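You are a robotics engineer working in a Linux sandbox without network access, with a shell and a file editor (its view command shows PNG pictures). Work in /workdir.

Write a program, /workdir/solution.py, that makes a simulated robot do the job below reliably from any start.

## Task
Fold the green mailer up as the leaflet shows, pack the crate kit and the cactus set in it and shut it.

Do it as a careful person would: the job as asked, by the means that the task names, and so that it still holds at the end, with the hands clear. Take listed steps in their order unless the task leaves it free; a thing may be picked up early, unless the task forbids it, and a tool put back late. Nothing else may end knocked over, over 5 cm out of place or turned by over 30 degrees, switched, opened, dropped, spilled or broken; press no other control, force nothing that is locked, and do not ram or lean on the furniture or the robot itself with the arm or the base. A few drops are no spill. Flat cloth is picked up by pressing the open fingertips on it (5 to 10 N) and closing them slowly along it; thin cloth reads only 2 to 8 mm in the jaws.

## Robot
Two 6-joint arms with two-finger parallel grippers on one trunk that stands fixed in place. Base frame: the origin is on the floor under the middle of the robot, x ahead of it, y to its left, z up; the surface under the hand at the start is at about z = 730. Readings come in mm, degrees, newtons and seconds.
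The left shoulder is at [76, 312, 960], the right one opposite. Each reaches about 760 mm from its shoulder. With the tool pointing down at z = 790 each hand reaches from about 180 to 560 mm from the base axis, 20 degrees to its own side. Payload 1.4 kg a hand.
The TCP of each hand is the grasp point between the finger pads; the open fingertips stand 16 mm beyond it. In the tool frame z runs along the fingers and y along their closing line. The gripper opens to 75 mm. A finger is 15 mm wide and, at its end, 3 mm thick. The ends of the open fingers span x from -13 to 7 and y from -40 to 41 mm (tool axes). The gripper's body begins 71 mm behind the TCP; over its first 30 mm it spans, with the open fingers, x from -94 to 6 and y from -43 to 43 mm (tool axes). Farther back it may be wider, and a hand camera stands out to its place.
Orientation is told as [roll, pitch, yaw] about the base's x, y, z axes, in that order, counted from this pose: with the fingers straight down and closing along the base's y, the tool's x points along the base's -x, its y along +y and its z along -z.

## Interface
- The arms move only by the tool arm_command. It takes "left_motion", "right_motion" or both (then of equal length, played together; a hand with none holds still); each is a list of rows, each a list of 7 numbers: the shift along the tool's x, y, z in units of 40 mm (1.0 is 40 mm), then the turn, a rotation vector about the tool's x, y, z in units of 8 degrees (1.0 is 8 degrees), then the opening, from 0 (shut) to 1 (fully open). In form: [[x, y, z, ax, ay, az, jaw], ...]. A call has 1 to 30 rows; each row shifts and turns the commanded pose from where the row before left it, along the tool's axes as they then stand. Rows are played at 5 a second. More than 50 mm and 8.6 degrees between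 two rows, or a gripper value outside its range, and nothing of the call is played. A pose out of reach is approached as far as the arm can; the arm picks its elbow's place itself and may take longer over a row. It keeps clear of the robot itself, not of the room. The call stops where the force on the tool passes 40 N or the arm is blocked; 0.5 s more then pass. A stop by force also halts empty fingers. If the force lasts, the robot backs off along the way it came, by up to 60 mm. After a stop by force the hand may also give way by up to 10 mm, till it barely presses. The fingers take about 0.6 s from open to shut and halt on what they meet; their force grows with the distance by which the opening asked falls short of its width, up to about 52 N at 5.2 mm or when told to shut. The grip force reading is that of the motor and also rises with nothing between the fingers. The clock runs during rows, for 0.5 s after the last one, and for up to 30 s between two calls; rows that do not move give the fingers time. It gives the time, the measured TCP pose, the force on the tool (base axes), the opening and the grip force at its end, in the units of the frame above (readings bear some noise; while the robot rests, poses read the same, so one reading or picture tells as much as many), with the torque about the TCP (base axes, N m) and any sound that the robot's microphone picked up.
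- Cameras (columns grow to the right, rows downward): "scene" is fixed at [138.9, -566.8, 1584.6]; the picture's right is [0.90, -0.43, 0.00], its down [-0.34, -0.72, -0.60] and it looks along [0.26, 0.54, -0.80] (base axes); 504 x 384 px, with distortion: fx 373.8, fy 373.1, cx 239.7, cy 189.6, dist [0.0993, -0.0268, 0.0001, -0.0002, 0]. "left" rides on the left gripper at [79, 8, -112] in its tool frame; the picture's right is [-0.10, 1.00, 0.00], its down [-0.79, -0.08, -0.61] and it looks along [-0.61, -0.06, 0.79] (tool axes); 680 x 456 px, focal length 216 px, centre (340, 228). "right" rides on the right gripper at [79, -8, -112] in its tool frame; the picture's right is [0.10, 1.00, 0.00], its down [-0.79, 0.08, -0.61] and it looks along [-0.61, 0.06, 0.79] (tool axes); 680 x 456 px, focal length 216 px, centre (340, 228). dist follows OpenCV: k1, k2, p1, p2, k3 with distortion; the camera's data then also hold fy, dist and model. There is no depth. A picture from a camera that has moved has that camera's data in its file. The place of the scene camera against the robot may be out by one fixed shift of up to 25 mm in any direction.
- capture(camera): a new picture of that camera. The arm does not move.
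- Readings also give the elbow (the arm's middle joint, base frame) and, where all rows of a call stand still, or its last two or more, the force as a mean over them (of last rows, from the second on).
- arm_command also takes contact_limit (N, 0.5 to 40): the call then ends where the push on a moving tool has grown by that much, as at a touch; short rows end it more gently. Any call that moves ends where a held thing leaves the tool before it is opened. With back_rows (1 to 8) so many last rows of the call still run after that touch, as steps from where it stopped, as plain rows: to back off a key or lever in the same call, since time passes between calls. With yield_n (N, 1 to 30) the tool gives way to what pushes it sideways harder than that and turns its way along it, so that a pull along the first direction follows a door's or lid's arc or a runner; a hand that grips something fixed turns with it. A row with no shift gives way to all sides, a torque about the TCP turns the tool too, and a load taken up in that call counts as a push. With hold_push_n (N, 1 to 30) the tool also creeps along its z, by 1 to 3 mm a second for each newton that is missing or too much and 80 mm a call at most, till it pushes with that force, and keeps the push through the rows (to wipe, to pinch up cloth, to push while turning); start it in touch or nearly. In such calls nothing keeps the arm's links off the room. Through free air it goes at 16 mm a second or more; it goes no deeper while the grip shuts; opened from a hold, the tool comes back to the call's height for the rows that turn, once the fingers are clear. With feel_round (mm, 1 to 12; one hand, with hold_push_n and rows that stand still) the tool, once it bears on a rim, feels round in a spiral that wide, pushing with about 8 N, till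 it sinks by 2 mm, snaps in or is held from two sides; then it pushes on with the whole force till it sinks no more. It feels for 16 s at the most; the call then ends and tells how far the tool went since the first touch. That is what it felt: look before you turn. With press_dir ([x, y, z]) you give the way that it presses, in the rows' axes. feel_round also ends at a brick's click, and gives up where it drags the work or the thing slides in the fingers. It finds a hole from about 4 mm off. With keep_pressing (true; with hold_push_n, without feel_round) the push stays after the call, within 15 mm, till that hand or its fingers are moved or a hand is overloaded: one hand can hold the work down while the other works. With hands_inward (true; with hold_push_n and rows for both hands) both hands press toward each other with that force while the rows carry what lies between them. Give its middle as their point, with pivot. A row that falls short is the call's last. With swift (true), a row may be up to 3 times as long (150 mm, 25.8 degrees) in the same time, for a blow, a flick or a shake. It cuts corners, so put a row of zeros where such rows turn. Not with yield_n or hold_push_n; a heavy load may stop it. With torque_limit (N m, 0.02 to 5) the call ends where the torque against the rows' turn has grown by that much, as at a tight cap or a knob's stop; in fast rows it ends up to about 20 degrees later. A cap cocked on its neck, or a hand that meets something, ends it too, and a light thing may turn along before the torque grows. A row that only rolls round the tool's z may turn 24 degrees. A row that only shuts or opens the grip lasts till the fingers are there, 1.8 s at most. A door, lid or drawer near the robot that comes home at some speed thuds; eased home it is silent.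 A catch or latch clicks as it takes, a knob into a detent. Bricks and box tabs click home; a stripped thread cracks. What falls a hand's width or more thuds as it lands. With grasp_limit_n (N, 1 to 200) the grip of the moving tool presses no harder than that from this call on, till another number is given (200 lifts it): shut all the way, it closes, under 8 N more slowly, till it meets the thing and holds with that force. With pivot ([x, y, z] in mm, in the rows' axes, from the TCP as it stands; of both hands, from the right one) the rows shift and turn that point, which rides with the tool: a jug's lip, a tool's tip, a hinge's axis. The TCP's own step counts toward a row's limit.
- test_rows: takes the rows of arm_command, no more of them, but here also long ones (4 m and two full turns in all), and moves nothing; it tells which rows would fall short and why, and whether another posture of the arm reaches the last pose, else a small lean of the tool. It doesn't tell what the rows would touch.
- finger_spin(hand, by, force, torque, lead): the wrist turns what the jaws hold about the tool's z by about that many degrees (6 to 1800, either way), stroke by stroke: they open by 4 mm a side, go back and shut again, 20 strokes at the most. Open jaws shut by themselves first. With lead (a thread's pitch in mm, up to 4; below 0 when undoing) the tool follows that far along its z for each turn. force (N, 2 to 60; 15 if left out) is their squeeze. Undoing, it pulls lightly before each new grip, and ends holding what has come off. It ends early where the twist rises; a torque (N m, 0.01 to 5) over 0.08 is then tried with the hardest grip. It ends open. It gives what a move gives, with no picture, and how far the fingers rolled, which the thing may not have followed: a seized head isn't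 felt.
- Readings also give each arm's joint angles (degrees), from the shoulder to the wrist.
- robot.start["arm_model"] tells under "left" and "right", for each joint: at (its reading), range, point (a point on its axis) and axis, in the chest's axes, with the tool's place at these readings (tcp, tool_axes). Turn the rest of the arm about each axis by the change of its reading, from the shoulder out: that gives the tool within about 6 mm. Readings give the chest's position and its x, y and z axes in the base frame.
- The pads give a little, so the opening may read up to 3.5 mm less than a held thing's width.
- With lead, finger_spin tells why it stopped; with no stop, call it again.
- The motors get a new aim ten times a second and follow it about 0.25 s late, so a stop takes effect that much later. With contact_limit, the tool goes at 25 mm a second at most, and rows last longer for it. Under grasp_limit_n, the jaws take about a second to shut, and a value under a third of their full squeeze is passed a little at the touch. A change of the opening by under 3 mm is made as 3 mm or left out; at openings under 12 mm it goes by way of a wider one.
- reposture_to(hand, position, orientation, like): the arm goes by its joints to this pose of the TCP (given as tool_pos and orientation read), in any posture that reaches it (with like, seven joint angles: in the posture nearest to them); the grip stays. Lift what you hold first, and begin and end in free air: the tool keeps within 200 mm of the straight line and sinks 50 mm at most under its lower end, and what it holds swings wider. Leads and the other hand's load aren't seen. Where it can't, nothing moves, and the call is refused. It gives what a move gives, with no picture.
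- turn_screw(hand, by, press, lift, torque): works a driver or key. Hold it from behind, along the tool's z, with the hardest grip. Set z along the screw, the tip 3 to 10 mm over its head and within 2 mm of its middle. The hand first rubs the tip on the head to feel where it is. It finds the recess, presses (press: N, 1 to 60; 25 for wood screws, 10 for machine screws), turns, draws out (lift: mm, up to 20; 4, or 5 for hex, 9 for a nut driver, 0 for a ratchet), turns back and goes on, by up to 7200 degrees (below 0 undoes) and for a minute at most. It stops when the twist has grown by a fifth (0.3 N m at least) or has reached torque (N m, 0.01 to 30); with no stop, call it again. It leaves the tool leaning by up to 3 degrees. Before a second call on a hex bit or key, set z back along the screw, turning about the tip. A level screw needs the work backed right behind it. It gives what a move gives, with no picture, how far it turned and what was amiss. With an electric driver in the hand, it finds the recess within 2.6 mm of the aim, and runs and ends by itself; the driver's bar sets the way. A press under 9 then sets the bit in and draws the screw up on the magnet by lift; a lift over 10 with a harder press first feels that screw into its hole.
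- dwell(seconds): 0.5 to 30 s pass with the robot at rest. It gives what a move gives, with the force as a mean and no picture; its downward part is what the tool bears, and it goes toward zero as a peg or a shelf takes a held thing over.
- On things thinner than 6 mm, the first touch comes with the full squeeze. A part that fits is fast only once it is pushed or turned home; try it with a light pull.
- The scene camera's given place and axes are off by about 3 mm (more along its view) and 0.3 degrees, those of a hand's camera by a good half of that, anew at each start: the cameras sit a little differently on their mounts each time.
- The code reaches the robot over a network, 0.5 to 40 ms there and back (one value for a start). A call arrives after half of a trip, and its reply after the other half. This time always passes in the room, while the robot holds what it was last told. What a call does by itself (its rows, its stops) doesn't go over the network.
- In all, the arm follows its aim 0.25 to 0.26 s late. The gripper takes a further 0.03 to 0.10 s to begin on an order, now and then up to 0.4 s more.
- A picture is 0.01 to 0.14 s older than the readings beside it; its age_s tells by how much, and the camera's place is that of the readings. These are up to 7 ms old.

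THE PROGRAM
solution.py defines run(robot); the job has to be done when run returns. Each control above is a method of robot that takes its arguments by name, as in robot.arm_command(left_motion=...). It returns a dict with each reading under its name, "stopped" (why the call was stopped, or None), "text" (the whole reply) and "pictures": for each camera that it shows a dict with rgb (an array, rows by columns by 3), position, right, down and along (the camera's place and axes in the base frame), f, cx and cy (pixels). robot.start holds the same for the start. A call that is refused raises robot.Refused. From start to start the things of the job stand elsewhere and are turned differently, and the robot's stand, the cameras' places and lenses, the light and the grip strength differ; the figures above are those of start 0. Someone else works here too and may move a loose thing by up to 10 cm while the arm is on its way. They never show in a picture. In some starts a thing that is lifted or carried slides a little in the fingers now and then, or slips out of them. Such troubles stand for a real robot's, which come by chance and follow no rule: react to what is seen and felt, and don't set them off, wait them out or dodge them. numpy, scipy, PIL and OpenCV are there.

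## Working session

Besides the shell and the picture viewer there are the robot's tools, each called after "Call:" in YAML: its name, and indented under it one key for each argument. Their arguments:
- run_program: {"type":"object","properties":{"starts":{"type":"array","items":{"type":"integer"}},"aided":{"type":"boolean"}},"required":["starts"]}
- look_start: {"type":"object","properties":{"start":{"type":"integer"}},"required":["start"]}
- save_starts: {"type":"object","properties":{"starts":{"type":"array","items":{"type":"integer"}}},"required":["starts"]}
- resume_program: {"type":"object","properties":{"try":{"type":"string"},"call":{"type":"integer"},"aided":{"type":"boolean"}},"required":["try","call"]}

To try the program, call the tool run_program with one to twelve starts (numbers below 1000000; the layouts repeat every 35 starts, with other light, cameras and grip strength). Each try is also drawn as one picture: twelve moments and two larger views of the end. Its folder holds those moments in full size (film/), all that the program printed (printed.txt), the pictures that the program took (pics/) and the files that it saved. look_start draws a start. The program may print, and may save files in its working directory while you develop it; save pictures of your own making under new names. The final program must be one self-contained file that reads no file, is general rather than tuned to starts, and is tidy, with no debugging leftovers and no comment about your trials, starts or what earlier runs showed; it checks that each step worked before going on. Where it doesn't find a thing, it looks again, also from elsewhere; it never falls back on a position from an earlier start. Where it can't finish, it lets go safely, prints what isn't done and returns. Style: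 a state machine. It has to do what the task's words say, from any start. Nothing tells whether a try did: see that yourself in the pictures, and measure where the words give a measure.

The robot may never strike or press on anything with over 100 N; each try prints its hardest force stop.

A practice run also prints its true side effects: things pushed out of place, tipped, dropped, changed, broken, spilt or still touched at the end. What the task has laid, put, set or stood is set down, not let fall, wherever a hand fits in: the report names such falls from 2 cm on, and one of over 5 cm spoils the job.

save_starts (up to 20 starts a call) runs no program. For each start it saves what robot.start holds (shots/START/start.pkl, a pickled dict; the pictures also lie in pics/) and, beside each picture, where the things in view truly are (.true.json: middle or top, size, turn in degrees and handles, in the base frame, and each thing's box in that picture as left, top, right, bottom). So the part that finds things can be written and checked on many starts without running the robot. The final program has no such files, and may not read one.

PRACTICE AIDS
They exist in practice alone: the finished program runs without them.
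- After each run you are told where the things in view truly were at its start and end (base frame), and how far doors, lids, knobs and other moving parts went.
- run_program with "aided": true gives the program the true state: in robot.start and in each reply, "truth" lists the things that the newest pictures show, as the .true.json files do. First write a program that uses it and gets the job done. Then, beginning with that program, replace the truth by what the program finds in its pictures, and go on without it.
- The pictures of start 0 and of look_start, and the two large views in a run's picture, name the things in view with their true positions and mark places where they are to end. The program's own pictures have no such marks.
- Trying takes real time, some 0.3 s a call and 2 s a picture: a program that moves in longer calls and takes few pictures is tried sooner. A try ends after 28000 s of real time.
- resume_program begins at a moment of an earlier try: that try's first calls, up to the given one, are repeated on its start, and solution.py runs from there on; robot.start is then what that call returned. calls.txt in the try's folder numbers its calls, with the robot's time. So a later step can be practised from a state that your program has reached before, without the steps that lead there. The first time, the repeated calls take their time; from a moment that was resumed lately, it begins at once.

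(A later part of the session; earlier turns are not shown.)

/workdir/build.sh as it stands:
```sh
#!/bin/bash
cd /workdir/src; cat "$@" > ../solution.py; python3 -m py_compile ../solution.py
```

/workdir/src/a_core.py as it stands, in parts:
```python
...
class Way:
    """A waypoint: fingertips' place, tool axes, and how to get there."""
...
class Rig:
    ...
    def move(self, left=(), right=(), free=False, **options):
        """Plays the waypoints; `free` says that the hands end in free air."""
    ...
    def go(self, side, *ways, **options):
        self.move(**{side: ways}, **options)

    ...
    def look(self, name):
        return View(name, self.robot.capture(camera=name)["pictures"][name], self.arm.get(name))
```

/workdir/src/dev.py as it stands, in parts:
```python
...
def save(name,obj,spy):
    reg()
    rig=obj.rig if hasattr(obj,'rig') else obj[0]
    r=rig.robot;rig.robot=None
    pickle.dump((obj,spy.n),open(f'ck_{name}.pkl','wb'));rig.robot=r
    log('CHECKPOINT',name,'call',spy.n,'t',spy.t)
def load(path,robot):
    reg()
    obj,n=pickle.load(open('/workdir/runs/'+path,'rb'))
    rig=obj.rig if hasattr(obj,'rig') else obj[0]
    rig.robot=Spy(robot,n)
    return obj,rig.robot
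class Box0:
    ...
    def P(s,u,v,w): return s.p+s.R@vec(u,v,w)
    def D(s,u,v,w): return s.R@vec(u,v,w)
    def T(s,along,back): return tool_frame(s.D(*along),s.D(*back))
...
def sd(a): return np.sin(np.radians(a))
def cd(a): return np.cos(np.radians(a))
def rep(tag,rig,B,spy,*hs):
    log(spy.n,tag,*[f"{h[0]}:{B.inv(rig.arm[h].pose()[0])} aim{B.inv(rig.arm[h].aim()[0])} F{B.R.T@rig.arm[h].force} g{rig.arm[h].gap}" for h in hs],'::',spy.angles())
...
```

```bash
cd /workdir; cat $(ls -d runs/* | tail -1)/log.txt | cut -c1-170
```

```text
left touch [406.9  64.1 730. ] [ 0.2 -0.7  3.7]
left touch [419.1 132.7 729.5] [ 0.2 -0.2  5.4]
right touch [389.7 -10.3 730.2] [-0.3 -0.9  5.9]
right touch [372.9 -77.3 730.3] [-0.6 -0.5  7. ]
[[397.2  37.  -99.9]] 0.4784649909522818 
 [-1.8  0.1 -0.4  1.7  0.2 -0.7  1.1  0.3 -0.6 -0.2 -0.1 -0. ] [ 1.8 -1.   0.6 -3.3  0.4 -1.8 -0.4  1.9 -1.   0.1 -0.1 -0.1]
[np.float64(-0.4001562695464145), np.float64(-0.6782252337014825), np.float64(2.2130956121606005), np.float64(1.6543960840491536)]
[[397.4  37.1 -99.9]] 0.4921261767423159 
 [-1.9  0.2 -0.4  1.7  0.2 -0.7  1.1  0.2 -1.1 -0.2 -0.1  0. ] [ 1.7 -0.7  0.5 -3.3  0.3 -1.8 -0.3  2.2 -2.1  0.1 -0.1 -0.1]
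[np.float64(-0.8417816867947749), np.float64(-1.071616701264361), np.float64(0.9114860816462169), np.float64(0.5465762014158599)]
CHECKPOINT cal call 39 t 58.0
44 down l:[-11.8  78.4   1.1] aim[-9.7 80.9  3.5] F[ 0.4  1.7 15.1] g0.0 r:[  33.7 -119.3    2.8] aim[  34.2 -120.     0.3] F[-1.2  0.5  6.4] g0.0 :: lid=1 | [398.0, 28.0
45 edge r:[  35.6 -106.4    1.9] aim[  34.7 -110.8    0.7] F[ 3.  -7.3  4.2] g0.0 :: lid=1 | [399.0, 27.0, 732.0] -101.0 tilt 0
46 lift r:[ 41.8 -96.5  36.7] aim[ 34.8 -87.1  47.5] F[ 0.5 -6.1 -1.4] g0.0 :: F=4 B=11 lid=1 Lo=1 Ro=1 | [402.0, 23.0, 741.0] -100.0 tilt 11
47 rel ::  | [401.0, 24.0, 732.0] -100.0 tilt 0
CHECKPOINT lift call 47 t 71.0
```

```bash
cd /workdir && ls && ls runs && wc -l src/*
```

```text
__pycache__
build.sh
pics
runs
shots
show.py
solution.py
src
start0
tmp
003_start0
004_start0
004_start19
005_start19
006_start19
007_start19
008_start19
009_start19
010_start19
011_start0
  316 src/a_core.py
  142 src/b_view.py
   33 src/base0.py
   65 src/dev.py
   59 src/e1.py
   35 src/e2.py
   33 src/kin0.py
  683 total
```

```bash
cd /workdir && cat src/a_core.py
```

```text
"""Folds a roll-end mailer, packs two small boxes in it and shuts it."""
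import cv2
import numpy as np
from scipy.optimize import least_squares

# ---------------------------------------------------------------- geometry
TABLE_Z = 730.0
TIP = 16.0  # the fingertips stand this far beyond the TCP
DOWN = np.diag([-1.0, 1.0, -1.0])
EX, EY, EZ = np.eye(3)
HANDS = ("left", "right")


class Trouble(Exception):
    """A step that did not work."""


def vec(*a):
    return np.array(a, float)


def unit(v):
    v = np.asarray(v, float)
    return v / np.linalg.norm(v)


def rotv(v):
    """Rotation matrix of a rotation vector in radians."""
    return cv2.Rodrigues(np.asarray(v, float))[0]


def logm(R):
    return cv2.Rodrigues(np.ascontiguousarray(R))[0].ravel()


def turn(axis, deg):
    return rotv(np.asarray(axis, float) * np.radians(deg))


def from_rpy(r, p, y):
    return turn(EZ, y) @ turn(EY, p) @ turn(EX, r) @ DOWN


def wrap(deg):
    return (deg + 180.0) % 360.0 - 180.0


def tool_frame(along, back):
    """Tool axes: fingers along `along`, the camera's side toward `back`."""
    z = unit(along)
    x = unit(np.asarray(back, float) - z * (z @ back))
    return np.column_stack([x, np.cross(z, x), z])


# ---------------------------------------------------------------- one arm
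JOINTS = [0, 1, 3, 4, 5, 6]
GAIN = vec(80, 80, 80, 10, 10, 10)  # N m per radian
LAG = vec(0.2, 0.6, 0.35, 0.25, 0.35, 0.3)  # degrees that friction holds a joint back
# calibration: joint offsets, camera shift and turn, sag under weight, backlash
CAL_MEAN = np.r_[np.zeros(12), 0, 0.03, 0.08, 0.35, 0.1, 0, -0.12, np.zeros(5)]
CAL_SPREAD = np.r_[[2.0] * 6, [1.5] * 3, [0.2] * 3, 0.01, 0.03, 0.06, 0.2, 0.2, 0.01, [0.08] * 6]


class Arm:
    """Kinematics of one arm, with the difference between read and true pose."""

    def __init__(self, start, side):
        model = start["arm_model"][side]
        chest = np.array(start["chest position"], float)
        self.side = side
        self.sign = 1 if side == "left" else -1
        self.q0 = np.array(model["at"])[JOINTS]
        self.limits = np.array(model["range"])[JOINTS]
        self.points = np.array(model["point"])[JOINTS] + chest
        self.axes = np.array([unit(a) for a in np.array(model["axis"])[JOINTS]])
        self.tcp0 = np.array(model["tcp"]) + chest
        u, _, vt = np.linalg.svd(np.array(model["tool_axes"]).T)
        self.rot0 = u @ vt
        self.cal = CAL_MEAN.copy()
        self.way = np.zeros(6)  # the way that each joint last went
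        self.lag = np.array([-LAG, LAG])
        self.jaw = 1.0
        self.q = self.q0.copy()
        self.read(start)
        self.sync()

    def chain(self, q):
        R, t = np.eye(3), np.zeros(3)
        points, axes = np.zeros((6, 3)), np.zeros((6, 3))
        for i in range(6):
            points[i], axes[i] = R @ self.points[i] + t, R @ self.axes[i]
            step = rotv(self.axes[i] * np.radians(q[i] - self.q0[i]))
            t = t + R @ (self.points[i] - step @ self.points[i])
            R = R @ step
        return R @ self.tcp0 + t, R @ self.rot0, points, axes

    def fk(self, q):
        return self.chain(q)[:2]

    def ik(self, p, R, q=None):
        """Joint angles for a TCP pose, or None."""
        if q is None:
            d = p - self.points[0]
            q = vec(-self.sign * np.degrees(np.arctan2(d[1], d[0])), 45, 70, 50, 90, 0)
            Rq = self.fk(q)[1]
            q[5] = self.sign * np.degrees(np.arctan2(R[:, 0] @ Rq[:, 1], R[:, 0] @ Rq[:, 0])) * (Rq[:, 2] @ self.chain(q)[3][5]) * self.sign
        q = np.array(q, float)
        for _ in range(40):
            pc, Rc, points, axes = self.chain(q)
            err = np.r_[p - pc, 200 * logm(R @ Rc.T)]
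            if np.abs(err).max() < 0.02:
                return q
            jac = np.vstack([np.cross(axes, pc - points).T, 200 * axes.T])
            dq = np.degrees(np.linalg.solve(jac.T @ jac + 25 * np.eye(6), jac.T @ err))
            q = q + dq * min(1.0, 25 / np.abs(dq).max())
        return None

    def margin(self, q):
        """Degrees from the nearest joint limit."""
        if q is None:
            return -99.0
        return min((q - self.limits[:, 0]).min(), (self.limits[:, 1] - q).min())

    def weight_torque(self, q):
        p, R, pts, axes = self.chain(q)
        middles = [(pts[1] + pts[2]) / 2, (pts[2] + pts[3]) / 2, pts[4], p - R @ vec(40, 0, 110)]
        torque = np.zeros(6)
        for middle, kg, n in zip(middles, (1.3, 1.0, 0.8, 0.7), (2, 3, 4, 6)):
            d = middle - pts[:n]
            torque[:n] += 0.0098 * kg * (d[:, 0] * axes[:n, 1] - d[:, 1] * axes[:n, 0])
        return torque

    def slack(self, q, way, cal=None, torque=None):
        """True minus read joint angles."""
        cal = self.cal if cal is None else cal
        torque = self.weight_torque(q) if torque is None else torque
        return cal[:6] + cal[12:18] * torque + cal[18:24] * way

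    def read(self, reply):
        s = self.side
        self.read_pose = np.array(reply[s + "_tool_pos"], float), from_rpy(*reply[s + "_orientation"])
        rough = np.array(reply[s + "_joint angles"], float)[JOINTS]
        fine = self.ik(*self.read_pose, rough)
        self.q = rough if fine is None else (rough + fine) / 2
        self.gap = reply[s + "_finger_gap"]
        self.force = np.array(reply[s + "_wrist_force"], float)

    def sync(self):
        """Takes the commanded pose to be where the arm is."""
        self.cmd = self.read_pose
        self.q_cmd = self.q.copy()
        self.q_aim = self.q.copy()
        self.push = np.zeros(3)

    def pose(self):
        """True place of the fingertips and the tool's axes."""
        return self.pose_at(self.q)

    def pose_at(self, q):
        p, R = self.fk(q + self.slack(q, self.way))
        return p + TIP * R[:, 2], R

    def aim(self):
        return self.pose_at(self.q_aim)

    def solve(self, tip, R, q=None):
        """Joint readings at which the fingertips truly have this pose, or None."""
        q = self.ik(tip - TIP * R[:, 2], R, q)
        if q is None:
            return None
        return q - self.slack(q - self.slack(q, self.way), self.way)

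    def reach(self, tip, R):
        return self.margin(self.solve(tip, R))

    def row(self, q, push, jaw, assist=1.0):
        """The next row: aims at joint angles q, ahead of friction, pushing with `push` newtons."""
        self.way = np.clip(self.way + (q - self.q_aim) / 0.1, -1, 1)
        self.q_aim, self.push, self.jaw = q, push, jaw
        lag = self.lag.mean(0) + assist * self.way * (self.lag[1] - self.lag[0]) / 2
        return self.row_to(q + lag + self.wind_up(q, push))

    def wind_up(self, q, push):
        if not push.any():
            return np.zeros(6)
        p, R, points, axes = self.chain(q)
        return np.degrees(np.cross(axes, p + TIP * R[:, 2] - points) @ push / 1000 / GAIN)

    def row_to(self, q_cmd):
        q_cmd = np.clip(q_cmd, self.limits[:, 0] + 0.5, self.limits[:, 1] - 0.5)
        p0, R0 = self.cmd
        p, R = self.fk(q_cmd)
        shift, spin = R0.T @ (p - p0), np.degrees(logm(R0.T @ R))
        share = min(1.0, 49 / max(np.linalg.norm(shift), 1e-9), 8.5 / max(np.linalg.norm(spin), 1e-9))
        shift, spin = shift * share, spin * share
        self.cmd = p0 + R0 @ shift, R0 @ rotv(np.radians(spin))
        self.q_cmd = q_cmd
        return [float(x) for x in (*(shift / 40), *(spin / 8), self.jaw)]

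    def learn_lag(self):
        """At rest in free air: notes how far each joint stays behind its command."""
        seen = self.q_cmd - self.q
        for j in range(6):
            if abs(self.way[j]) > 0.99 and abs(self.q_aim[j] - self.q[j]) < 0.8:
                k = int(self.way[j] > 0)
                self.lag[k, j] += 0.3 * (seen[j] - self.lag[k, j])

    def mend_row(self):
        """A row that takes out what is left between aim and reading."""
        err = self.q_aim - self.q
        q_cmd = self.q_cmd.copy()
        for j in np.flatnonzero(np.abs(err) > vec(0.06, 0.06, 0.07, 0.12, 0.15, 0.3)):
            way = np.sign(err[j])
            mid, half = self.lag[:, j].mean(), (self.lag[1, j] - self.lag[0, j]) / 2
            if way * (self.q_cmd[j] - self.q[j] - mid) > 0.5 * half:
                q_cmd[j] += err[j]
            else:
                q_cmd[j] = self.q_aim[j] + mid + 0.9 * way * half
            self.way[j] = way
        return self.row_to(q_cmd)


class Way:
    """A waypoint: fingertips' place, tool axes, and how to get there."""

    def __init__(self, tip=None, R=None, jaw=None, push=None, speed=30.0, rows=1, joints=False):
        self.tip, self.R, self.jaw, self.push = tip, R, jaw, push
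        self.speed, self.rows, self.joints = speed, rows, joints


# ---------------------------------------------------------------- both arms
class Rig:
    """Plays waypoints on both arms."""

    def __init__(self, robot):
        self.robot = robot
        self.reply = robot.start
        self.arm = {side: Arm(robot.start, side) for side in HANDS}
        self.sounds = []

    def plan(self, arm, ways):
        """Joint angles, push and opening for each row of a list of waypoints."""
        steps = []
        q, push, jaw = arm.q_aim, arm.push, arm.jaw
        tip, R = arm.aim()
        for way in ways:
            tip1 = tip if way.tip is None else np.asarray(way.tip, float)
            R1 = R if way.R is None else way.R
            push1 = push if way.push is None else np.asarray(way.push, float)
            jaw1 = jaw if way.jaw is None else way.jaw
            spin = logm(R.T @ R1)
            n = max(way.rows, np.linalg.norm(tip1 - tip) / way.speed,
                    np.degrees(np.linalg.norm(spin)) / min(7.0, way.speed * 0.6))
            q_from, q_to = q, arm.solve(tip1, R1) if way.joints else None
            if way.joints:
                if arm.margin(q_to) < 1:
                    raise Trouble("the %s hand cannot reach %s" % (arm.side, np.round(tip1)))
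                poses = [arm.fk(q + (q_to - q) * k / 8) for k in range(9)]
                n = max([n] + [8 * max(np.linalg.norm(b[0] - a[0]) / way.speed,
                                       np.degrees(np.linalg.norm(logm(a[1].T @ b[1]))) / 7)
                               for a, b in zip(poses, poses[1:])])
            n = int(np.ceil(n - 1e-6))
            for k in range(1, n + 1):
                s = k / n
                if way.joints:
                    q = q_from + (q_to - q_from) * s
                elif way.tip is not None or way.R is not None:
                    q = arm.solve(tip + (tip1 - tip) * s, R @ rotv(spin * s), q)
                    if arm.margin(q) < 0.5:
                        raise Trouble("the %s hand cannot reach %s" % (arm.side, np.round(tip1)))
                steps.append((q, push + (push1 - push) * s, jaw + (jaw1 - jaw) * s))
            tip, R, push, jaw = tip1, R1, push1, jaw1
        return steps

    def send(self, rows, **options):
        reply = self.robot.arm_command(**{side + "_motion": r for side, r in rows.items()}, **options)
        self.reply = reply
        for arm in self.arm.values():
            arm.read(reply)
        self.sounds += [line for line in reply["text"].split("\n") if "sound" in line or "click" in line]
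        short = [key + ": " + str(reply[key]) for key in reply if "reach" in key]
        if reply["stopped"] or short:
            for side in rows:
                self.arm[side].sync()
            raise Trouble("a move was cut short: %s" % (reply["stopped"] or short[0]))

    def move(self, left=(), right=(), free=False, **options):
        """Plays the waypoints; `free` says that the hands end in free air."""
        plans = {side: self.plan(self.arm[side], ways) for side, ways in zip(HANDS, (left, right)) if ways}
        total = max(len(p) for p in plans.values())
        for first in range(0, total, 30):
            count = min(30, total - first)
            rows = {}
            for side, steps in plans.items():
                arm = self.arm[side]
                if first < len(steps):
                    part = [arm.row(*step) for step in steps[first:first + count]]
                    rows[side] = part + [[0.0] * 6 + [arm.jaw]] * (count - len(part))
            self.send(rows, **options)
        if free:
            for side in plans:
                self.arm[side].learn_lag()

    def go(self, side, *ways, **options):
        self.move(**{side: ways}, **options)

    def settle(self, *sides, within=0.8, tries=3):
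        """In free air: corrects until the fingertips are where they were aimed."""
        for _ in range(tries):
            off = [s for s in sides if np.linalg.norm(self.arm[s].pose()[0] - self.arm[s].aim()[0]) > within]
            if not off:
                return
            self.send({s: [self.arm[s].mend_row()] for s in off})

    def look(self, name):
        return View(name, self.robot.capture(camera=name)["pictures"][name], self.arm.get(name))
```

```bash
cd /workdir && cat src/b_view.py src/dev.py src/e1.py
```

```text
# ---------------------------------------------------------------- pictures
class View:
    """A picture with its camera; a hand's camera is placed by the arm's calibration."""

    def __init__(self, name, picture, arm=None):
        self.name = name
        self.rgb = np.asarray(picture["rgb"])
        self.f = vec(picture["f"], picture.get("fy", picture["f"]))
        self.centre = vec(picture["cx"], picture["cy"])
        self.dist = np.asarray(picture.get("dist", np.zeros(5)), float)
        u, _, vt = np.linalg.svd(np.column_stack([picture[k] for k in ("right", "down", "along")]))
        self.R, self.p = u @ vt, np.array(picture["position"], float)
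        self.arm = arm
        if arm is not None:
            tcp, tool = arm.read_pose
            self.mount = tool.T @ self.R, tool.T @ (self.p - tcp)
            self.q, self.way, self.gap = arm.q.copy(), arm.way.copy(), arm.gap
            self.torque = arm.weight_torque(self.q)
            self.R, self.p = self.placed(arm.cal)
        f = self.rgb.astype(np.float32)
        self.green = cv2.GaussianBlur((f[..., 1] - f[..., 0]) / (f.sum(-1) + 20), (0, 0), 0.7)
        self.mix = f[..., 1] - 0.85 * f[..., 0]

    def placed(self, cal):
        tcp, tool = self.arm.fk(self.q + self.arm.slack(self.q, self.way, cal, self.torque))
        return tool @ rotv(np.radians(cal[9:12])) @ self.mount[0], tcp + tool @ (self.mount[1] + cal[6:9])

    def project(self, points, R=None, p=None):
        c = (points - (self.p if p is None else p)) @ (self.R if R is None else R)
        xy = c[..., :2] / np.maximum(c[..., 2:], 1.0)
        if self.dist.any():
            r2 = np.minimum((xy * xy).sum(-1, keepdims=True), 2.0)
            xy = xy * (1 + self.dist[0] * r2 + self.dist[1] * r2 * r2)
        return xy * self.f + self.centre


def sample(image, uv):
    uv = uv.astype(np.float32)
    return cv2.remap(image, uv[..., 0], uv[..., 1], cv2.INTER_LINEAR, borderValue=0)


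def find_edges(view, uv, normal, reach):
    """Distance along each normal to where green card gives way to the table, and whether it does."""
    s = np.arange(-reach - 3, reach + 3.01, 0.5)
    line = uv[:, None] + s[None, :, None] * normal[:, None]
    g = sample(view.green, line)
    score = np.where((g[:, :-12] > 0.07) & (g[:, 12:] < -0.03), g[:, 4:-8] - g[:, 8:-4], 0)
    k = score.argmax(1)
    window = sample(view.mix, line)[np.arange(len(k))[:, None], k[:, None] + np.arange(13)]
    share = (window - window[:, -1:]) / (window[:, :1] - window[:, -1:] + 1e-6)
    return s[k] + 0.5 * (np.clip(share, 0, 1).sum(1) - 0.5), score.max(1) > 0.03


FLAT_EDGES = [
    [(12, -106.1), (80, -106.1)],
    [(82, -104), (99.5, -102.8), (125, -88.1), (125, -56)],
    [(128, -50), (141.3, -50)],
    [(143, -45.9), (204.6, -42.7), (204.6, -12)],
    [(204.6, 12), (204.6, 42.7), (143, 45.9)],
    [(141.3, 50), (128, 50)],
    [(125, 56), (125, 88.1), (99.5, 103.2), (88, 104)],
    [(90, 115), (99.9, 122.6), (109.5, 132.9), (121.3, 149.3), (121.3, 176.8), (74, 193.5)],
    [(67.6, 203), (67.6, 232)],
    [(47, 252.5), (0, 252.5)],
]


def flat_outline():
    points, normals = [], []
    for line in FLAT_EDGES:
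        for a, b in zip(np.array(line[:-1], float), np.array(line[1:], float)):
            n = max(1, int(np.linalg.norm(b - a) / 4))
            d = unit(b - a)
            for t in (np.arange(n) + 0.5) / n:
                for s in (1, -1):
                    points.append([*((a + (b - a) * t) * (s, 1)), 3.0])
                    normals.append([s * d[1], -d[0], 0.0])
    return np.array(points), np.array(normals)


FLAT_POINTS, FLAT_NORMALS = flat_outline()


def box_frame(place):
    return turn(EZ, place[2]), vec(place[0], place[1], TABLE_Z)


def match_flat(view, place, reach, R=None, p=None):
    """Outline points of the flat blank with the picture's edges that they fall on."""
    Rb, pb = box_frame(place)
    points, normals = FLAT_POINTS @ Rb.T + pb, FLAT_NORMALS @ Rb.T
    uv = view.project(points, R, p)
    along = view.project(points + np.cross(EZ, normals), R, p) - uv
    n = np.column_stack([along[:, 1], -along[:, 0]])
    n /= np.linalg.norm(n, axis=1)[:, None] + 1e-9
    n *= np.sign(((view.project(points + normals, R, p) - uv) * n).sum(1))[:, None]
    off, ok = find_edges(view, uv, n, reach)
    ok &= (points - view.p) @ view.R[:, 2] > 20
    return FLAT_POINTS[ok], (uv + off[:, None] * n)[ok], n[ok]


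def lock_on(view, place, reaches=(30, 30, 20, 12, 6, 3)):
    """Lets the camera's pose go until the outline fits; gives the matches."""
    Rb, pb = box_frame(place)
    R, p = view.R, view.p
    for reach in reaches:
        points, target, n = match_flat(view, place, reach, R, p)
        if len(points) < 30:
            return None
        world = points @ Rb.T + pb

        def misfit(x):
            return np.r_[((view.project(world, rotv(x[3:] / 200) @ R, p + x[:3]) - target) * n).sum(1), 0.02 * x]

        fit = least_squares(misfit, np.zeros(6), loss="cauchy", f_scale=max(0.5, reach / 5), max_nfev=12)
        R, p = rotv(fit.x[3:] / 200) @ R, p + fit.x[:3]
    good = np.abs(fit.fun[:-6]) < 1.0
    return (points[good], target[good], n[good]) if good.sum() >= 40 else None


def calibrate(arms, shots, places, touches=()):
    """Fits both arms' calibration and the blank's places to (view, matches, place number) shots."""
    count = len(places)

    def misfit(x):
        out = [(x[:48] - np.tile(CAL_MEAN, 2)) / np.tile(CAL_SPREAD, 2)]
        for i, (view, (points, target, n), k) in enumerate(shots):
            Rb, pb = box_frame(x[48 + 3 * k:51 + 3 * k])
            R, p = view.placed(x[:24] if view.name == "left" else x[24:48])
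            err = ((view.project(points @ Rb.T + pb, R, p) - target) * n).sum(1)
            out.append(err * 4 / np.sqrt(len(err)))
        for side, q, way, height in touches:
            tcp, tool = arms[side].fk(q + arms[side].slack(q, way, x[:24] if side == "left" else x[24:48]))
            out.append([(tcp[2] + TIP * tool[2, 2] - height) / 0.4])
        return np.concatenate(out)

    x = np.r_[arms["left"].cal, arms["right"].cal, np.ravel(places)]
    fit = least_squares(misfit, x, x_scale=np.r_[np.tile(CAL_SPREAD, 2), np.ones(3 * count)], max_nfev=8)
    arms["left"].cal, arms["right"].cal = fit.x[:24], fit.x[24:48]
    return fit.x[48:].reshape(count, 3), np.sqrt((fit.fun[48:] ** 2).sum() / len(shots)) / 4


# ======================= dev helpers
import pickle, time, os, json
np.set_printoptions(precision=1,suppress=True,linewidth=200)
LOGF=None
def log(*a):
    global LOGF
    if LOGF is None: LOGF=open('log.txt','a')
    print(*a,file=LOGF,flush=True)
SHORT={'front wall':'F','back wall':'B','lid':'lid','tuck flap':'tuck'}
for s_,c_ in(('left','L'),('right','R')):
    SHORT.update({s_+' front ear':c_+'fe',s_+' back ear':c_+'be',s_+' outer wall':c_+'o',s_+' wall top':c_+'t',s_+' inner wall':c_+'i',s_+' lid wing':c_+'w'})
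class Spy:
    """counts calls, keeps the truth"""
    def __init__(s,robot,n=0):
        s.robot=robot;s.n=n;s.start=robot.start;s.Refused=robot.Refused;s.truth={};s.fresh={};s.t=robot.start.get('t',0);s.take(robot.start);s.hook=None
    def take(s,r):
        s.t=r.get('t',s.t)
        if 'truth' in r:
            s.fresh={t['name']:t for t in r['truth']};s.truth.update(s.fresh)
    def __getattr__(s,k):
        f=getattr(s.robot,k)
        def g(**kw):
            r=f(**kw);s.n+=1;s.take(r)
            if k=='arm_command':
                ex=[l for l in r['text'].split('\n') if not l.startswith(('left_','right_','chest','t:')) and 'joints allow' not in l]
                if ex: log('   #',s.n,ex)
            return r
        return g
    def angles(s):
        o=' '.join(f"{v}={s.fresh['green mailer '+k]['now']:.0f}" for k,v in SHORT.items() if 'green mailer '+k in s.fresh and abs(s.fresh['green mailer '+k]['now'])>0.6)
        m=s.fresh.get('green mailer')
        return o+(f" | {m['centre']} {m['yaw']} tilt {m['tilt']}" if m else '')
def reg():
    import sys,types
    m=types.ModuleType('sol');m.__dict__.update(globals());sys.modules['sol']=m
    for v in list(globals().values()):
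        if isinstance(v,type) and v.__module__==__name__: v.__module__='sol'
def save(name,obj,spy):
    reg()
    rig=obj.rig if hasattr(obj,'rig') else obj[0]
    r=rig.robot;rig.robot=None
    pickle.dump((obj,spy.n),open(f'ck_{name}.pkl','wb'));rig.robot=r
    log('CHECKPOINT',name,'call',spy.n,'t',spy.t)
def load(path,robot):
    reg()
    obj,n=pickle.load(open('/workdir/runs/'+path,'rb'))
    rig=obj.rig if hasattr(obj,'rig') else obj[0]
    rig.robot=Spy(robot,n)
    return obj,rig.robot
class Box0:
    def __init__(s,place): s.R,s.p=box_frame(place)
    def P(s,u,v,w): return s.p+s.R@vec(u,v,w)
    def D(s,u,v,w): return s.R@vec(u,v,w)
    def T(s,along,back): return tool_frame(s.D(*along),s.D(*back))
    def inv(s,p): return s.R.T@(p-s.p)
def sd(a): return np.sin(np.radians(a))
def cd(a): return np.cos(np.radians(a))
def rep(tag,rig,B,spy,*hs):
    log(spy.n,tag,*[f"{h[0]}:{B.inv(rig.arm[h].pose()[0])} aim{B.inv(rig.arm[h].aim()[0])} F{B.R.T@rig.arm[h].force} g{rig.arm[h].gap}" for h in hs],'::',spy.angles())
def finger(tip,R,toward,gap):
    """TCP-tip such that the pad's tip of the finger on the side `toward` is at tip"""
    y=R[:,1]*np.sign(R[:,1]@toward)
    return tip-y*gap/2
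def run(robot):
    spy=Spy(robot);rig=Rig(spy)
    m=spy.truth['green mailer'];place=vec(m['centre'][0],m['centre'][1],m['yaw'])
    c=vec(place[0],place[1],0);B=Box0(place)
    rig.move(**{h:[Way(vec(270,rig.arm[h].sign*380,900),DOWN,jaw=0,joints=True)] for h in HANDS},free=True)
    shots=[];touches=[]
    V=[(0,110,110,0,-20,-60),(-20,40,60,15,-20,-20),(0,-30,70,-20,-25,20),(20,20,110,0,-5,60),(70,60,60,25,-25,50),(-50,130,50,-25,0,0),(40,120,130,20,-35,-40)]
    for h in HANDS:
        a=rig.arm[h]
        for dx,dy,z,roll,pitch,spin in V:
            p=c+vec(dx,a.sign*dy,730+z);d=p-a.points[0]
            for extra in range(0,50,5):
                R=turn(EZ,np.degrees(np.arctan2(d[1],d[0])))@turn(EY,pitch-extra)@turn(EX,roll*a.sign)@turn(EZ,spin*a.sign)@DOWN
                if a.reach(p,R)>8: break
            rig.go(h,Way(p,R,joints=True),free=True)
            v=rig.look(h);mt=lock_on(v,place)
            if mt: shots.append((v,mt,0))
        for u,v_,yaw in((40,0,60),(110,0,0)):
            R=from_rpy(0,0,-a.sign*yaw)
            rig.go(h,Way(B.P(-a.sign*u,v_,30),R,joints=True),Way(B.P(-a.sign*u,v_,-10),speed=8))
            log(h,'touch',a.pose()[0],a.force)
            touches.append((h,a.q.copy(),a.way.copy(),733-0.25*a.force[2]))
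            rig.go(h,Way(B.P(-a.sign*u,v_,30)))
        rig.go(h,Way(vec(270,a.sign*380,900),DOWN,joints=True),free=True)
    for tt in ((),touches):
        pl,rms=calibrate(rig.arm,shots,[place],tt);log(pl,rms,'\n',rig.arm['left'].cal[:12],rig.arm['right'].cal[:12])
        log([rig.arm[h].pose_at(q)[0][2]-z for h,q,w,z in touches])
    place=pl[0];B=Box0(place)
    save('cal',(rig,place),spy)
    L,Rr=rig.arm['left'],rig.arm['right']
    A=lambda n:spy.fresh['green mailer '+n]['now']
    RL=B.T((0.5,-.1,-1),(-1,0,0));RR=B.T((-.3,0.12,-1),(1,0,0))
    rig.move(left=[Way(B.P(-10,80,40),RL,joints=True)],right=[Way(B.P(35,-120,30),RR,joints=True)],free=True)
    rig.look('scene');rig.look('left');rig.look('right')
    rig.move(left=[Way(B.P(-10,80,3),speed=10),Way(push=(0,0,-16),rows=2)],right=[Way(B.P(35,-120,0),speed=8),Way(push=(0,0,-2),rows=2)])
    rep('down',rig,B,spy,'left','right')
    F=7
    rig.go('right',Way(B.P(35,-109,1),speed=4),Way(push=B.D(0,F,-3),rows=3));rep('edge',rig,B,spy,'right')
    rig.go('right',Way(push=B.D(0,F,0)),*[Way(B.P(35,-48.6-60*cd(th),1+60*sd(th)),push=B.D(0,F*cd(th),-F*sd(th)*.7)) for th in np.linspace(0,50,7)[1:]]);rep('lift',rig,B,spy,'right')
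    rig.go('right',Way(push=(0,0,0)),Way(B.P(35,-125,55),speed=15),Way(B.P(35,-122,3),speed=15));rep('rel',rig,B,spy)
    save('lift',(rig,place),spy)
    if A('front wall')<8: return
    arc=lambda t,r=42:B.P(35,-48.6-r*cd(t)-4*sd(t),2+r*sd(t)-4*cd(t))
    rig.go('right',Way(B.P(35,-108,4),speed=8),*[Way(B.P(35,-48.6-58*cd(t)-5,58*sd(t)-12),speed=8) for t in(25,35,45,55,65,75)],Way(arc(90),speed=8),Way(arc(105),speed=8));rep('105',rig,B,spy,'right')
    back=lambda:(rig.go('right',Way(arc(90,50),push=(0,0,0),speed=15),Way(B.P(35,-115,30),speed=15)),rep('  rel',rig,B,spy))
    back()
    rig.go('right',Way(arc(90),speed=10),Way(arc(105),speed=8));rep('105',rig,B,spy,'right');spy.dwell(seconds=25);rep('25s',rig,B,spy)
    back()
    rig.go('right',*[Way(arc(t),speed=10) for t in range(90,181,15)]);rep('180',rig,B,spy,'right');rig.look('right');rig.look('left')
    rig.go('right',*[Way(arc(t),speed=15) for t in (160,130,100)]);back()
    for F,hold in((8,0),(8,25),(20,0)):
        rig.go('right',*[Way(arc(t),speed=10) for t in range(90,181,15)],Way(push=(0,0,-F),rows=3));rep(f'press {F}',rig,B,spy,'right')
        if hold: spy.dwell(seconds=hold)
        rig.go('right',Way(push=(0,0,0)),*[Way(arc(t),speed=15) for t in (160,130,100)]);back()
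    save('front',(rig,place),spy)
    rig.go('right',Way(B.P(35,-100,80)),Way(B.P(35,-30,80)),Way(B.P(35,-30,40)))
    for t in (70,50,30,10):
        rig.go('right',*[Way(B.P(35,-48.6-42*cd(x)+6*sd(x),2+42*sd(x)+4*cd(x)),speed=10) for x in range(90,t-1,-10)]);rep(f'rev {t}',rig,B,spy)
        rig.go('right',Way(B.P(35,-60,45),speed=12),Way(B.P(35,-30,40),speed=12));rep('  rel',rig,B,spy)
```

View /workdir/start0/pics/000_scene.png

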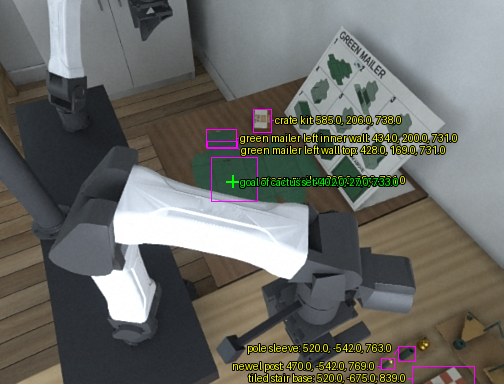

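```bash
cd /workdir && cat runs/011_start0/log.txt && cat runs/011_start0/calls.txt | tail -22 | cut -c1-200; cat show.py; cat src/e2.py; ls runs/011_start0 runs/011_start0/film
```

```text
left touch [406.9  64.1 730. ] [ 0.2 -0.7  3.7]
left touch [419.1 132.7 729.5] [ 0.2 -0.2  5.4]
right touch [389.7 -10.3 730.2] [-0.3 -0.9  5.9]
right touch [372.9 -77.3 730.3] [-0.6 -0.5  7. ]
[[397.2  37.  -99.9]] 0.4784649909522818 
 [-1.8  0.1 -0.4  1.7  0.2 -0.7  1.1  0.3 -0.6 -0.2 -0.1 -0. ] [ 1.8 -1.   0.6 -3.3  0.4 -1.8 -0.4  1.9 -1.   0.1 -0.1 -0.1]
[np.float64(-0.4001562695464145), np.float64(-0.6782252337014825), np.float64(2.2130956121606005), np.float64(1.6543960840491536)]
[[397.4  37.1 -99.9]] 0.4921261767423159 
 [-1.9  0.2 -0.4  1.7  0.2 -0.7  1.1  0.2 -1.1 -0.2 -0.1  0. ] [ 1.7 -0.7  0.5 -3.3  0.3 -1.8 -0.3  2.2 -2.1  0.1 -0.1 -0.1]
[np.float64(-0.8417816867947749), np.float64(-1.071616701264361), np.float64(0.9114860816462169), np.float64(0.5465762014158599)]
CHECKPOINT cal call 39 t 58.0
44 down l:[-11.8  78.4   1.1] aim[-9.7 80.9  3.5] F[ 0.4  1.7 15.1] g0.0 r:[  33.7 -119.3    2.8] aim[  34.2 -120.     0.3] F[-1.2  0.5  6.4] g0.0 :: lid=1 | [398.0, 28.0, 732.0] -102.0 tilt 0
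45 edge r:[  35.6 -106.4    1.9] aim[  34.7 -110.8    0.7] F[ 3.  -7.3  4.2] g0.0 :: lid=1 | [399.0, 27.0, 732.0] -101.0 tilt 0
46 lift r:[ 41.8 -96.5  36.7] aim[ 34.8 -87.1  47.5] F[ 0.5 -6.1 -1.4] g0.0 :: F=4 B=11 lid=1 Lo=1 Ro=1 | [402.0, 23.0, 741.0] -100.0 tilt 11
47 rel ::  | [401.0, 24.0, 732.0] -100.0 tilt 0
CHECKPOINT lift call 47 t 71.0
26 36.7 s capture
27 39.1 s arm_command
28 39.1 s capture
29 40.6 s arm_command
30 40.6 s capture
31 43.8 s arm_command
32 43.8 s capture
33 46.5 s arm_command
34 46.6 s capture
35 49.3 s arm_command
36 50.2 s arm_command
37 53.6 s arm_command
38 54.5 s arm_command
39 58.0 s arm_command
40 63.3 s arm_command
41 63.4 s capture
42 63.4 s capture
43 63.4 s capture
44 65.2 s arm_command
45 67.0 s arm_command
46 68.9 s arm_command
47 71.0 s arm_command
#!/usr/bin/env python3
"""show.py RUN [names|lastN] : montage of a run's pictures -> tmp/a.png"""
import sys,glob,cv2,numpy as np,os
run=sorted(glob.glob('/workdir/runs/'+sys.argv[1]+'*'))[-1]
fs=sorted(glob.glob(run+'/pics/*.png'),key=lambda f:int(os.path.basename(f).split('_')[0]))
sel=sys.argv[2:];sc=1
if sel and sel[0].startswith('x'): sc=float(sel.pop(0)[1:])
if len(sel)==1 and sel[0].startswith('-'): fs=fs[int(sel[0]):]
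elif len(sel)==1 and ':' in sel[0]:
    a,b=sel[0].split(':');fs=[f for f in fs if int(a)<=int(os.path.basename(f).split('_')[0])<=int(b)]
elif sel: fs=[f for s in sel for f in fs if os.path.basename(f).split('_')[0].lstrip('0')==s]
ims=[]
for f in fs:
    im=cv2.imread(f)
    if 'scene' in f: im=cv2.resize(im,(680,456))
    else: im=im[::-1,::-1].copy()
    im=(255*(im/255.)**.75).astype(np.uint8)
    im=cv2.resize(im,None,fx=sc,fy=sc,interpolation=cv2.INTER_AREA)
    cv2.putText(im,os.path.basename(f)[:-4],(5,18),0,0.6,(0,255,255),2);ims.append(im)
c=min(len(ims),max(1,int(1400/(680*sc))))
while len(ims)%c: ims.append(ims[0]*0)
cv2.imwrite('/workdir/tmp/a.png',np.vstack([np.hstack(ims[k:k+c]) for k in range(0,len(ims),c)]));print(run,len(fs))
def run(robot):
    (rig,place),spy=load('006_start19/ck_cal.pkl',robot);B=Box0(place)
    L,Rr=rig.arm['left'],rig.arm['right']
    RL=B.T((0.5,0,-1),(0,-1,0))
    out=B.D(1,0,0);gap=10
    a=45;F=6
    RR=B.T((-sd(a),0,-cd(a)),(0,-1,0))
    f=lambda u,v,w:finger(B.P(u,v,w),RR,out,gap)
    z=lambda:B.inv(Rr.pose()[0]-f(0,0,0)+B.P(0,0,0))
    W=lambda:spy.fresh['green mailer right lid wing']['now']
    rig.move(left=[Way(B.P(-45,120,40),RL,joints=True)],right=[Way(f(135,163,30),RR,jaw=gap/75,joints=True)],free=True)
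    rig.look('scene')
    rig.move(left=[Way(B.P(-45,120,3),speed=10),Way(push=(0,0,-14),rows=2)],right=[Way(f(135,163,-2),speed=8),Way(push=(0,0,-2),rows=2)])
    for a,F,n in((5,7,6),(5,7,12),(0,9,6),(-5,9,6)):
        RR=B.T((-sd(a),0,-cd(a)),(0,-1,0))
        rig.go('right',Way(f(135,163,20),RR,push=(0,0,0),speed=10),Way(f(135,163,-2),speed=8),Way(push=(0,0,-2),rows=2))
        z0=z()[2];log('down',z(),B.R.T@Rr.force)
        rig.go('right',Way(f(121,163,z0),speed=4),Way(push=B.D(-F,0,-3),rows=3));log('edge',z(),B.R.T@Rr.force,W())
        rig.go('right',Way(push=B.D(-F,0,0)),*[Way(f(72+49*cd(th),163,z0+49*sd(th)),push=B.D(-F*cd(th),0,-F*sd(th)*.7)) for th in np.linspace(0,50,n+1)[1:]]);log(a,F,n,z(),B.R.T@Rr.force,W())
        rig.go('right',Way(push=(0,0,0)),Way(f(135,163,55),speed=15));log('rel',W())
        if W()>10: break
    RR=B.T((-sd(45),0,-cd(45)),(0,-1,0))
    rig.go('right',Way(f(140,163,20),RR),Way(f(135,163,z0+2),speed=8))
    rig.go('right',Way(f(105,163,z0+2),speed=5),Way(jaw=0));log('under',z(),W())
    gap=0
    for th in (30,45,60,75,90,105,120,135,150,165,178):
        r=34
        ways=[Way(f(72+r*cd(t)+3*sd(t),163,2+r*sd(t)-3*cd(t)),speed=8) for t in range(max(5,min(th-40,90)),th+1,10)]+[Way(f(72+r*cd(th)+3*sd(th),163,2+r*sd(th)-3*cd(th)),speed=8)]
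        rig.go('right',*ways);w=W();zz=z();Fo=B.R.T@Rr.force
        rig.go('right',*[Way(f(72+r*cd(t)+3*sd(t),163,2+r*sd(t)-3*cd(t)),speed=12) for t in range(th-10,max(0,th//3),-15)]);w2=W()
        spy.dwell(seconds=3)
        log('fold',th,zz,Fo,w,'->',w2,W())
    spy.dwell(seconds=20);log('20s',W())
    rig.look('right');rig.look('left')
    save('end',(rig,place),spy)
runs/011_start0:
calls.txt
ck_cal.pkl
ck_lift.pkl
film
film.png
log.txt
pics
printed.txt
solution.py

runs/011_start0/film:
00_0s.png
01_7s.png
02_13s.png
03_19s.png
04_26s.png
05_33s.png
06_47s.png
07_54s.png
08_63s.png
09_63s.png
10_69s.png
11_71s.png
```

```bash
cd /workdir && cat > src/e3.py <<'EOF'
def run(robot):
    (rig,place),spy=load('011_start0/ck_cal.pkl',robot);B=Box0(place)
    L,Rr=rig.arm['left'],rig.arm['right']
    A=lambda n:spy.fresh['green mailer '+n]['now']
    RL=B.T((0.5,-.1,-1),(-1,0,0));RR=B.T((-.3,0.12,-1),(1,0,0))
    rig.move(left=[Way(B.P(-30,-10,40),RL,joints=True)],right=[Way(B.P(35,-120,30),RR,joints=True)],free=True)
    rig.look('scene');rig.look('left');rig.look('right')
    rig.move(left=[Way(B.P(-30,-10,3),speed=10),Way(push=(0,0,-16),rows=2)],right=[Way(B.P(35,-120,0),speed=8),Way(push=(0,0,-2),rows=2)])
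    rep('down',rig,B,spy,'left','right')
    F=7
    rig.go('right',Way(B.P(35,-109,1),speed=4),Way(push=B.D(0,F,-3),rows=3));rep('edge',rig,B,spy,'right')
    rig.go('right',Way(push=B.D(0,F,0)),*[Way(B.P(35,-48.6-60*cd(th),1+60*sd(th)),push=B.D(0,F*cd(th),-F*sd(th)*.7)) for th in np.linspace(0,50,7)[1:]]);rep('lift',rig,B,spy,'right')
    rig.go('right',Way(push=(0,0,0)),Way(B.P(35,-125,55),speed=15),Way(B.P(35,-122,3),speed=15));rep('rel',rig,B,spy)
    save('lift',(rig,place),spy)
    if A('front wall')<8: return
    rig.go('left',Way(push=(0,0,0)),Way(B.P(-30,-10,20)),Way(B.P(-45,28,20)),Way(B.P(-45,28,3),speed=10),Way(push=(0,0,-16),rows=2))
    arc=lambda t,r=42:B.P(35,-48.6-r*cd(t)-4*sd(t),2+r*sd(t)-4*cd(t))
    rig.go('right',Way(B.P(35,-108,4),speed=8),*[Way(B.P(35,-48.6-58*cd(t)-5,58*sd(t)-12),speed=8) for t in(25,35,45,55,65,75)],Way(arc(90),speed=8),Way(arc(105),speed=8));rep('105',rig,B,spy,'right')
    back=lambda:(rig.go('right',Way(arc(90,50),push=(0,0,0),speed=15),Way(B.P(35,-115,30),speed=15)),rep('  rel',rig,B,spy))
    back()
    rig.go('right',Way(arc(90),speed=10),Way(arc(105),speed=8));rep('105',rig,B,spy,'right');spy.dwell(seconds=25);rep('25s',rig,B,spy)
    back()
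    rig.go('right',*[Way(arc(t),speed=10) for t in range(90,181,15)]);rep('180',rig,B,spy,'right');rig.look('right');rig.look('left')
    rig.go('right',*[Way(arc(t),speed=15) for t in (160,130,100)]);back()
    for F,hold in((8,0),(8,25),(20,0)):
        rig.go('right',*[Way(arc(t),speed=10) for t in range(90,181,15)],Way(push=(0,0,-F),rows=3));rep(f'press {F}',rig,B,spy,'right')
        if hold: spy.dwell(seconds=hold)
        rig.go('right',Way(push=(0,0,0)),*[Way(arc(t),speed=15) for t in (160,130,100)]);back()
    save('front',(rig,place),spy)
    rig.go('right',Way(B.P(35,-100,80)),Way(B.P(35,-30,80)),Way(B.P(35,-30,40)))
    for t in (70,50,30,10):
        rig.go('right',*[Way(B.P(35,-48.6-42*cd(x)+6*sd(x),2+42*sd(x)+4*cd(x)),speed=10) for x in range(90,t-1,-10)]);rep(f'rev {t}',rig,B,spy)
        rig.go('right',Way(B.P(35,-60,45),speed=12),Way(B.P(35,-30,40),speed=12));rep('  rel',rig,B,spy)
EOF
./build.sh a_core.py b_view.py dev.py e3.py
```

```text
(no output)
```

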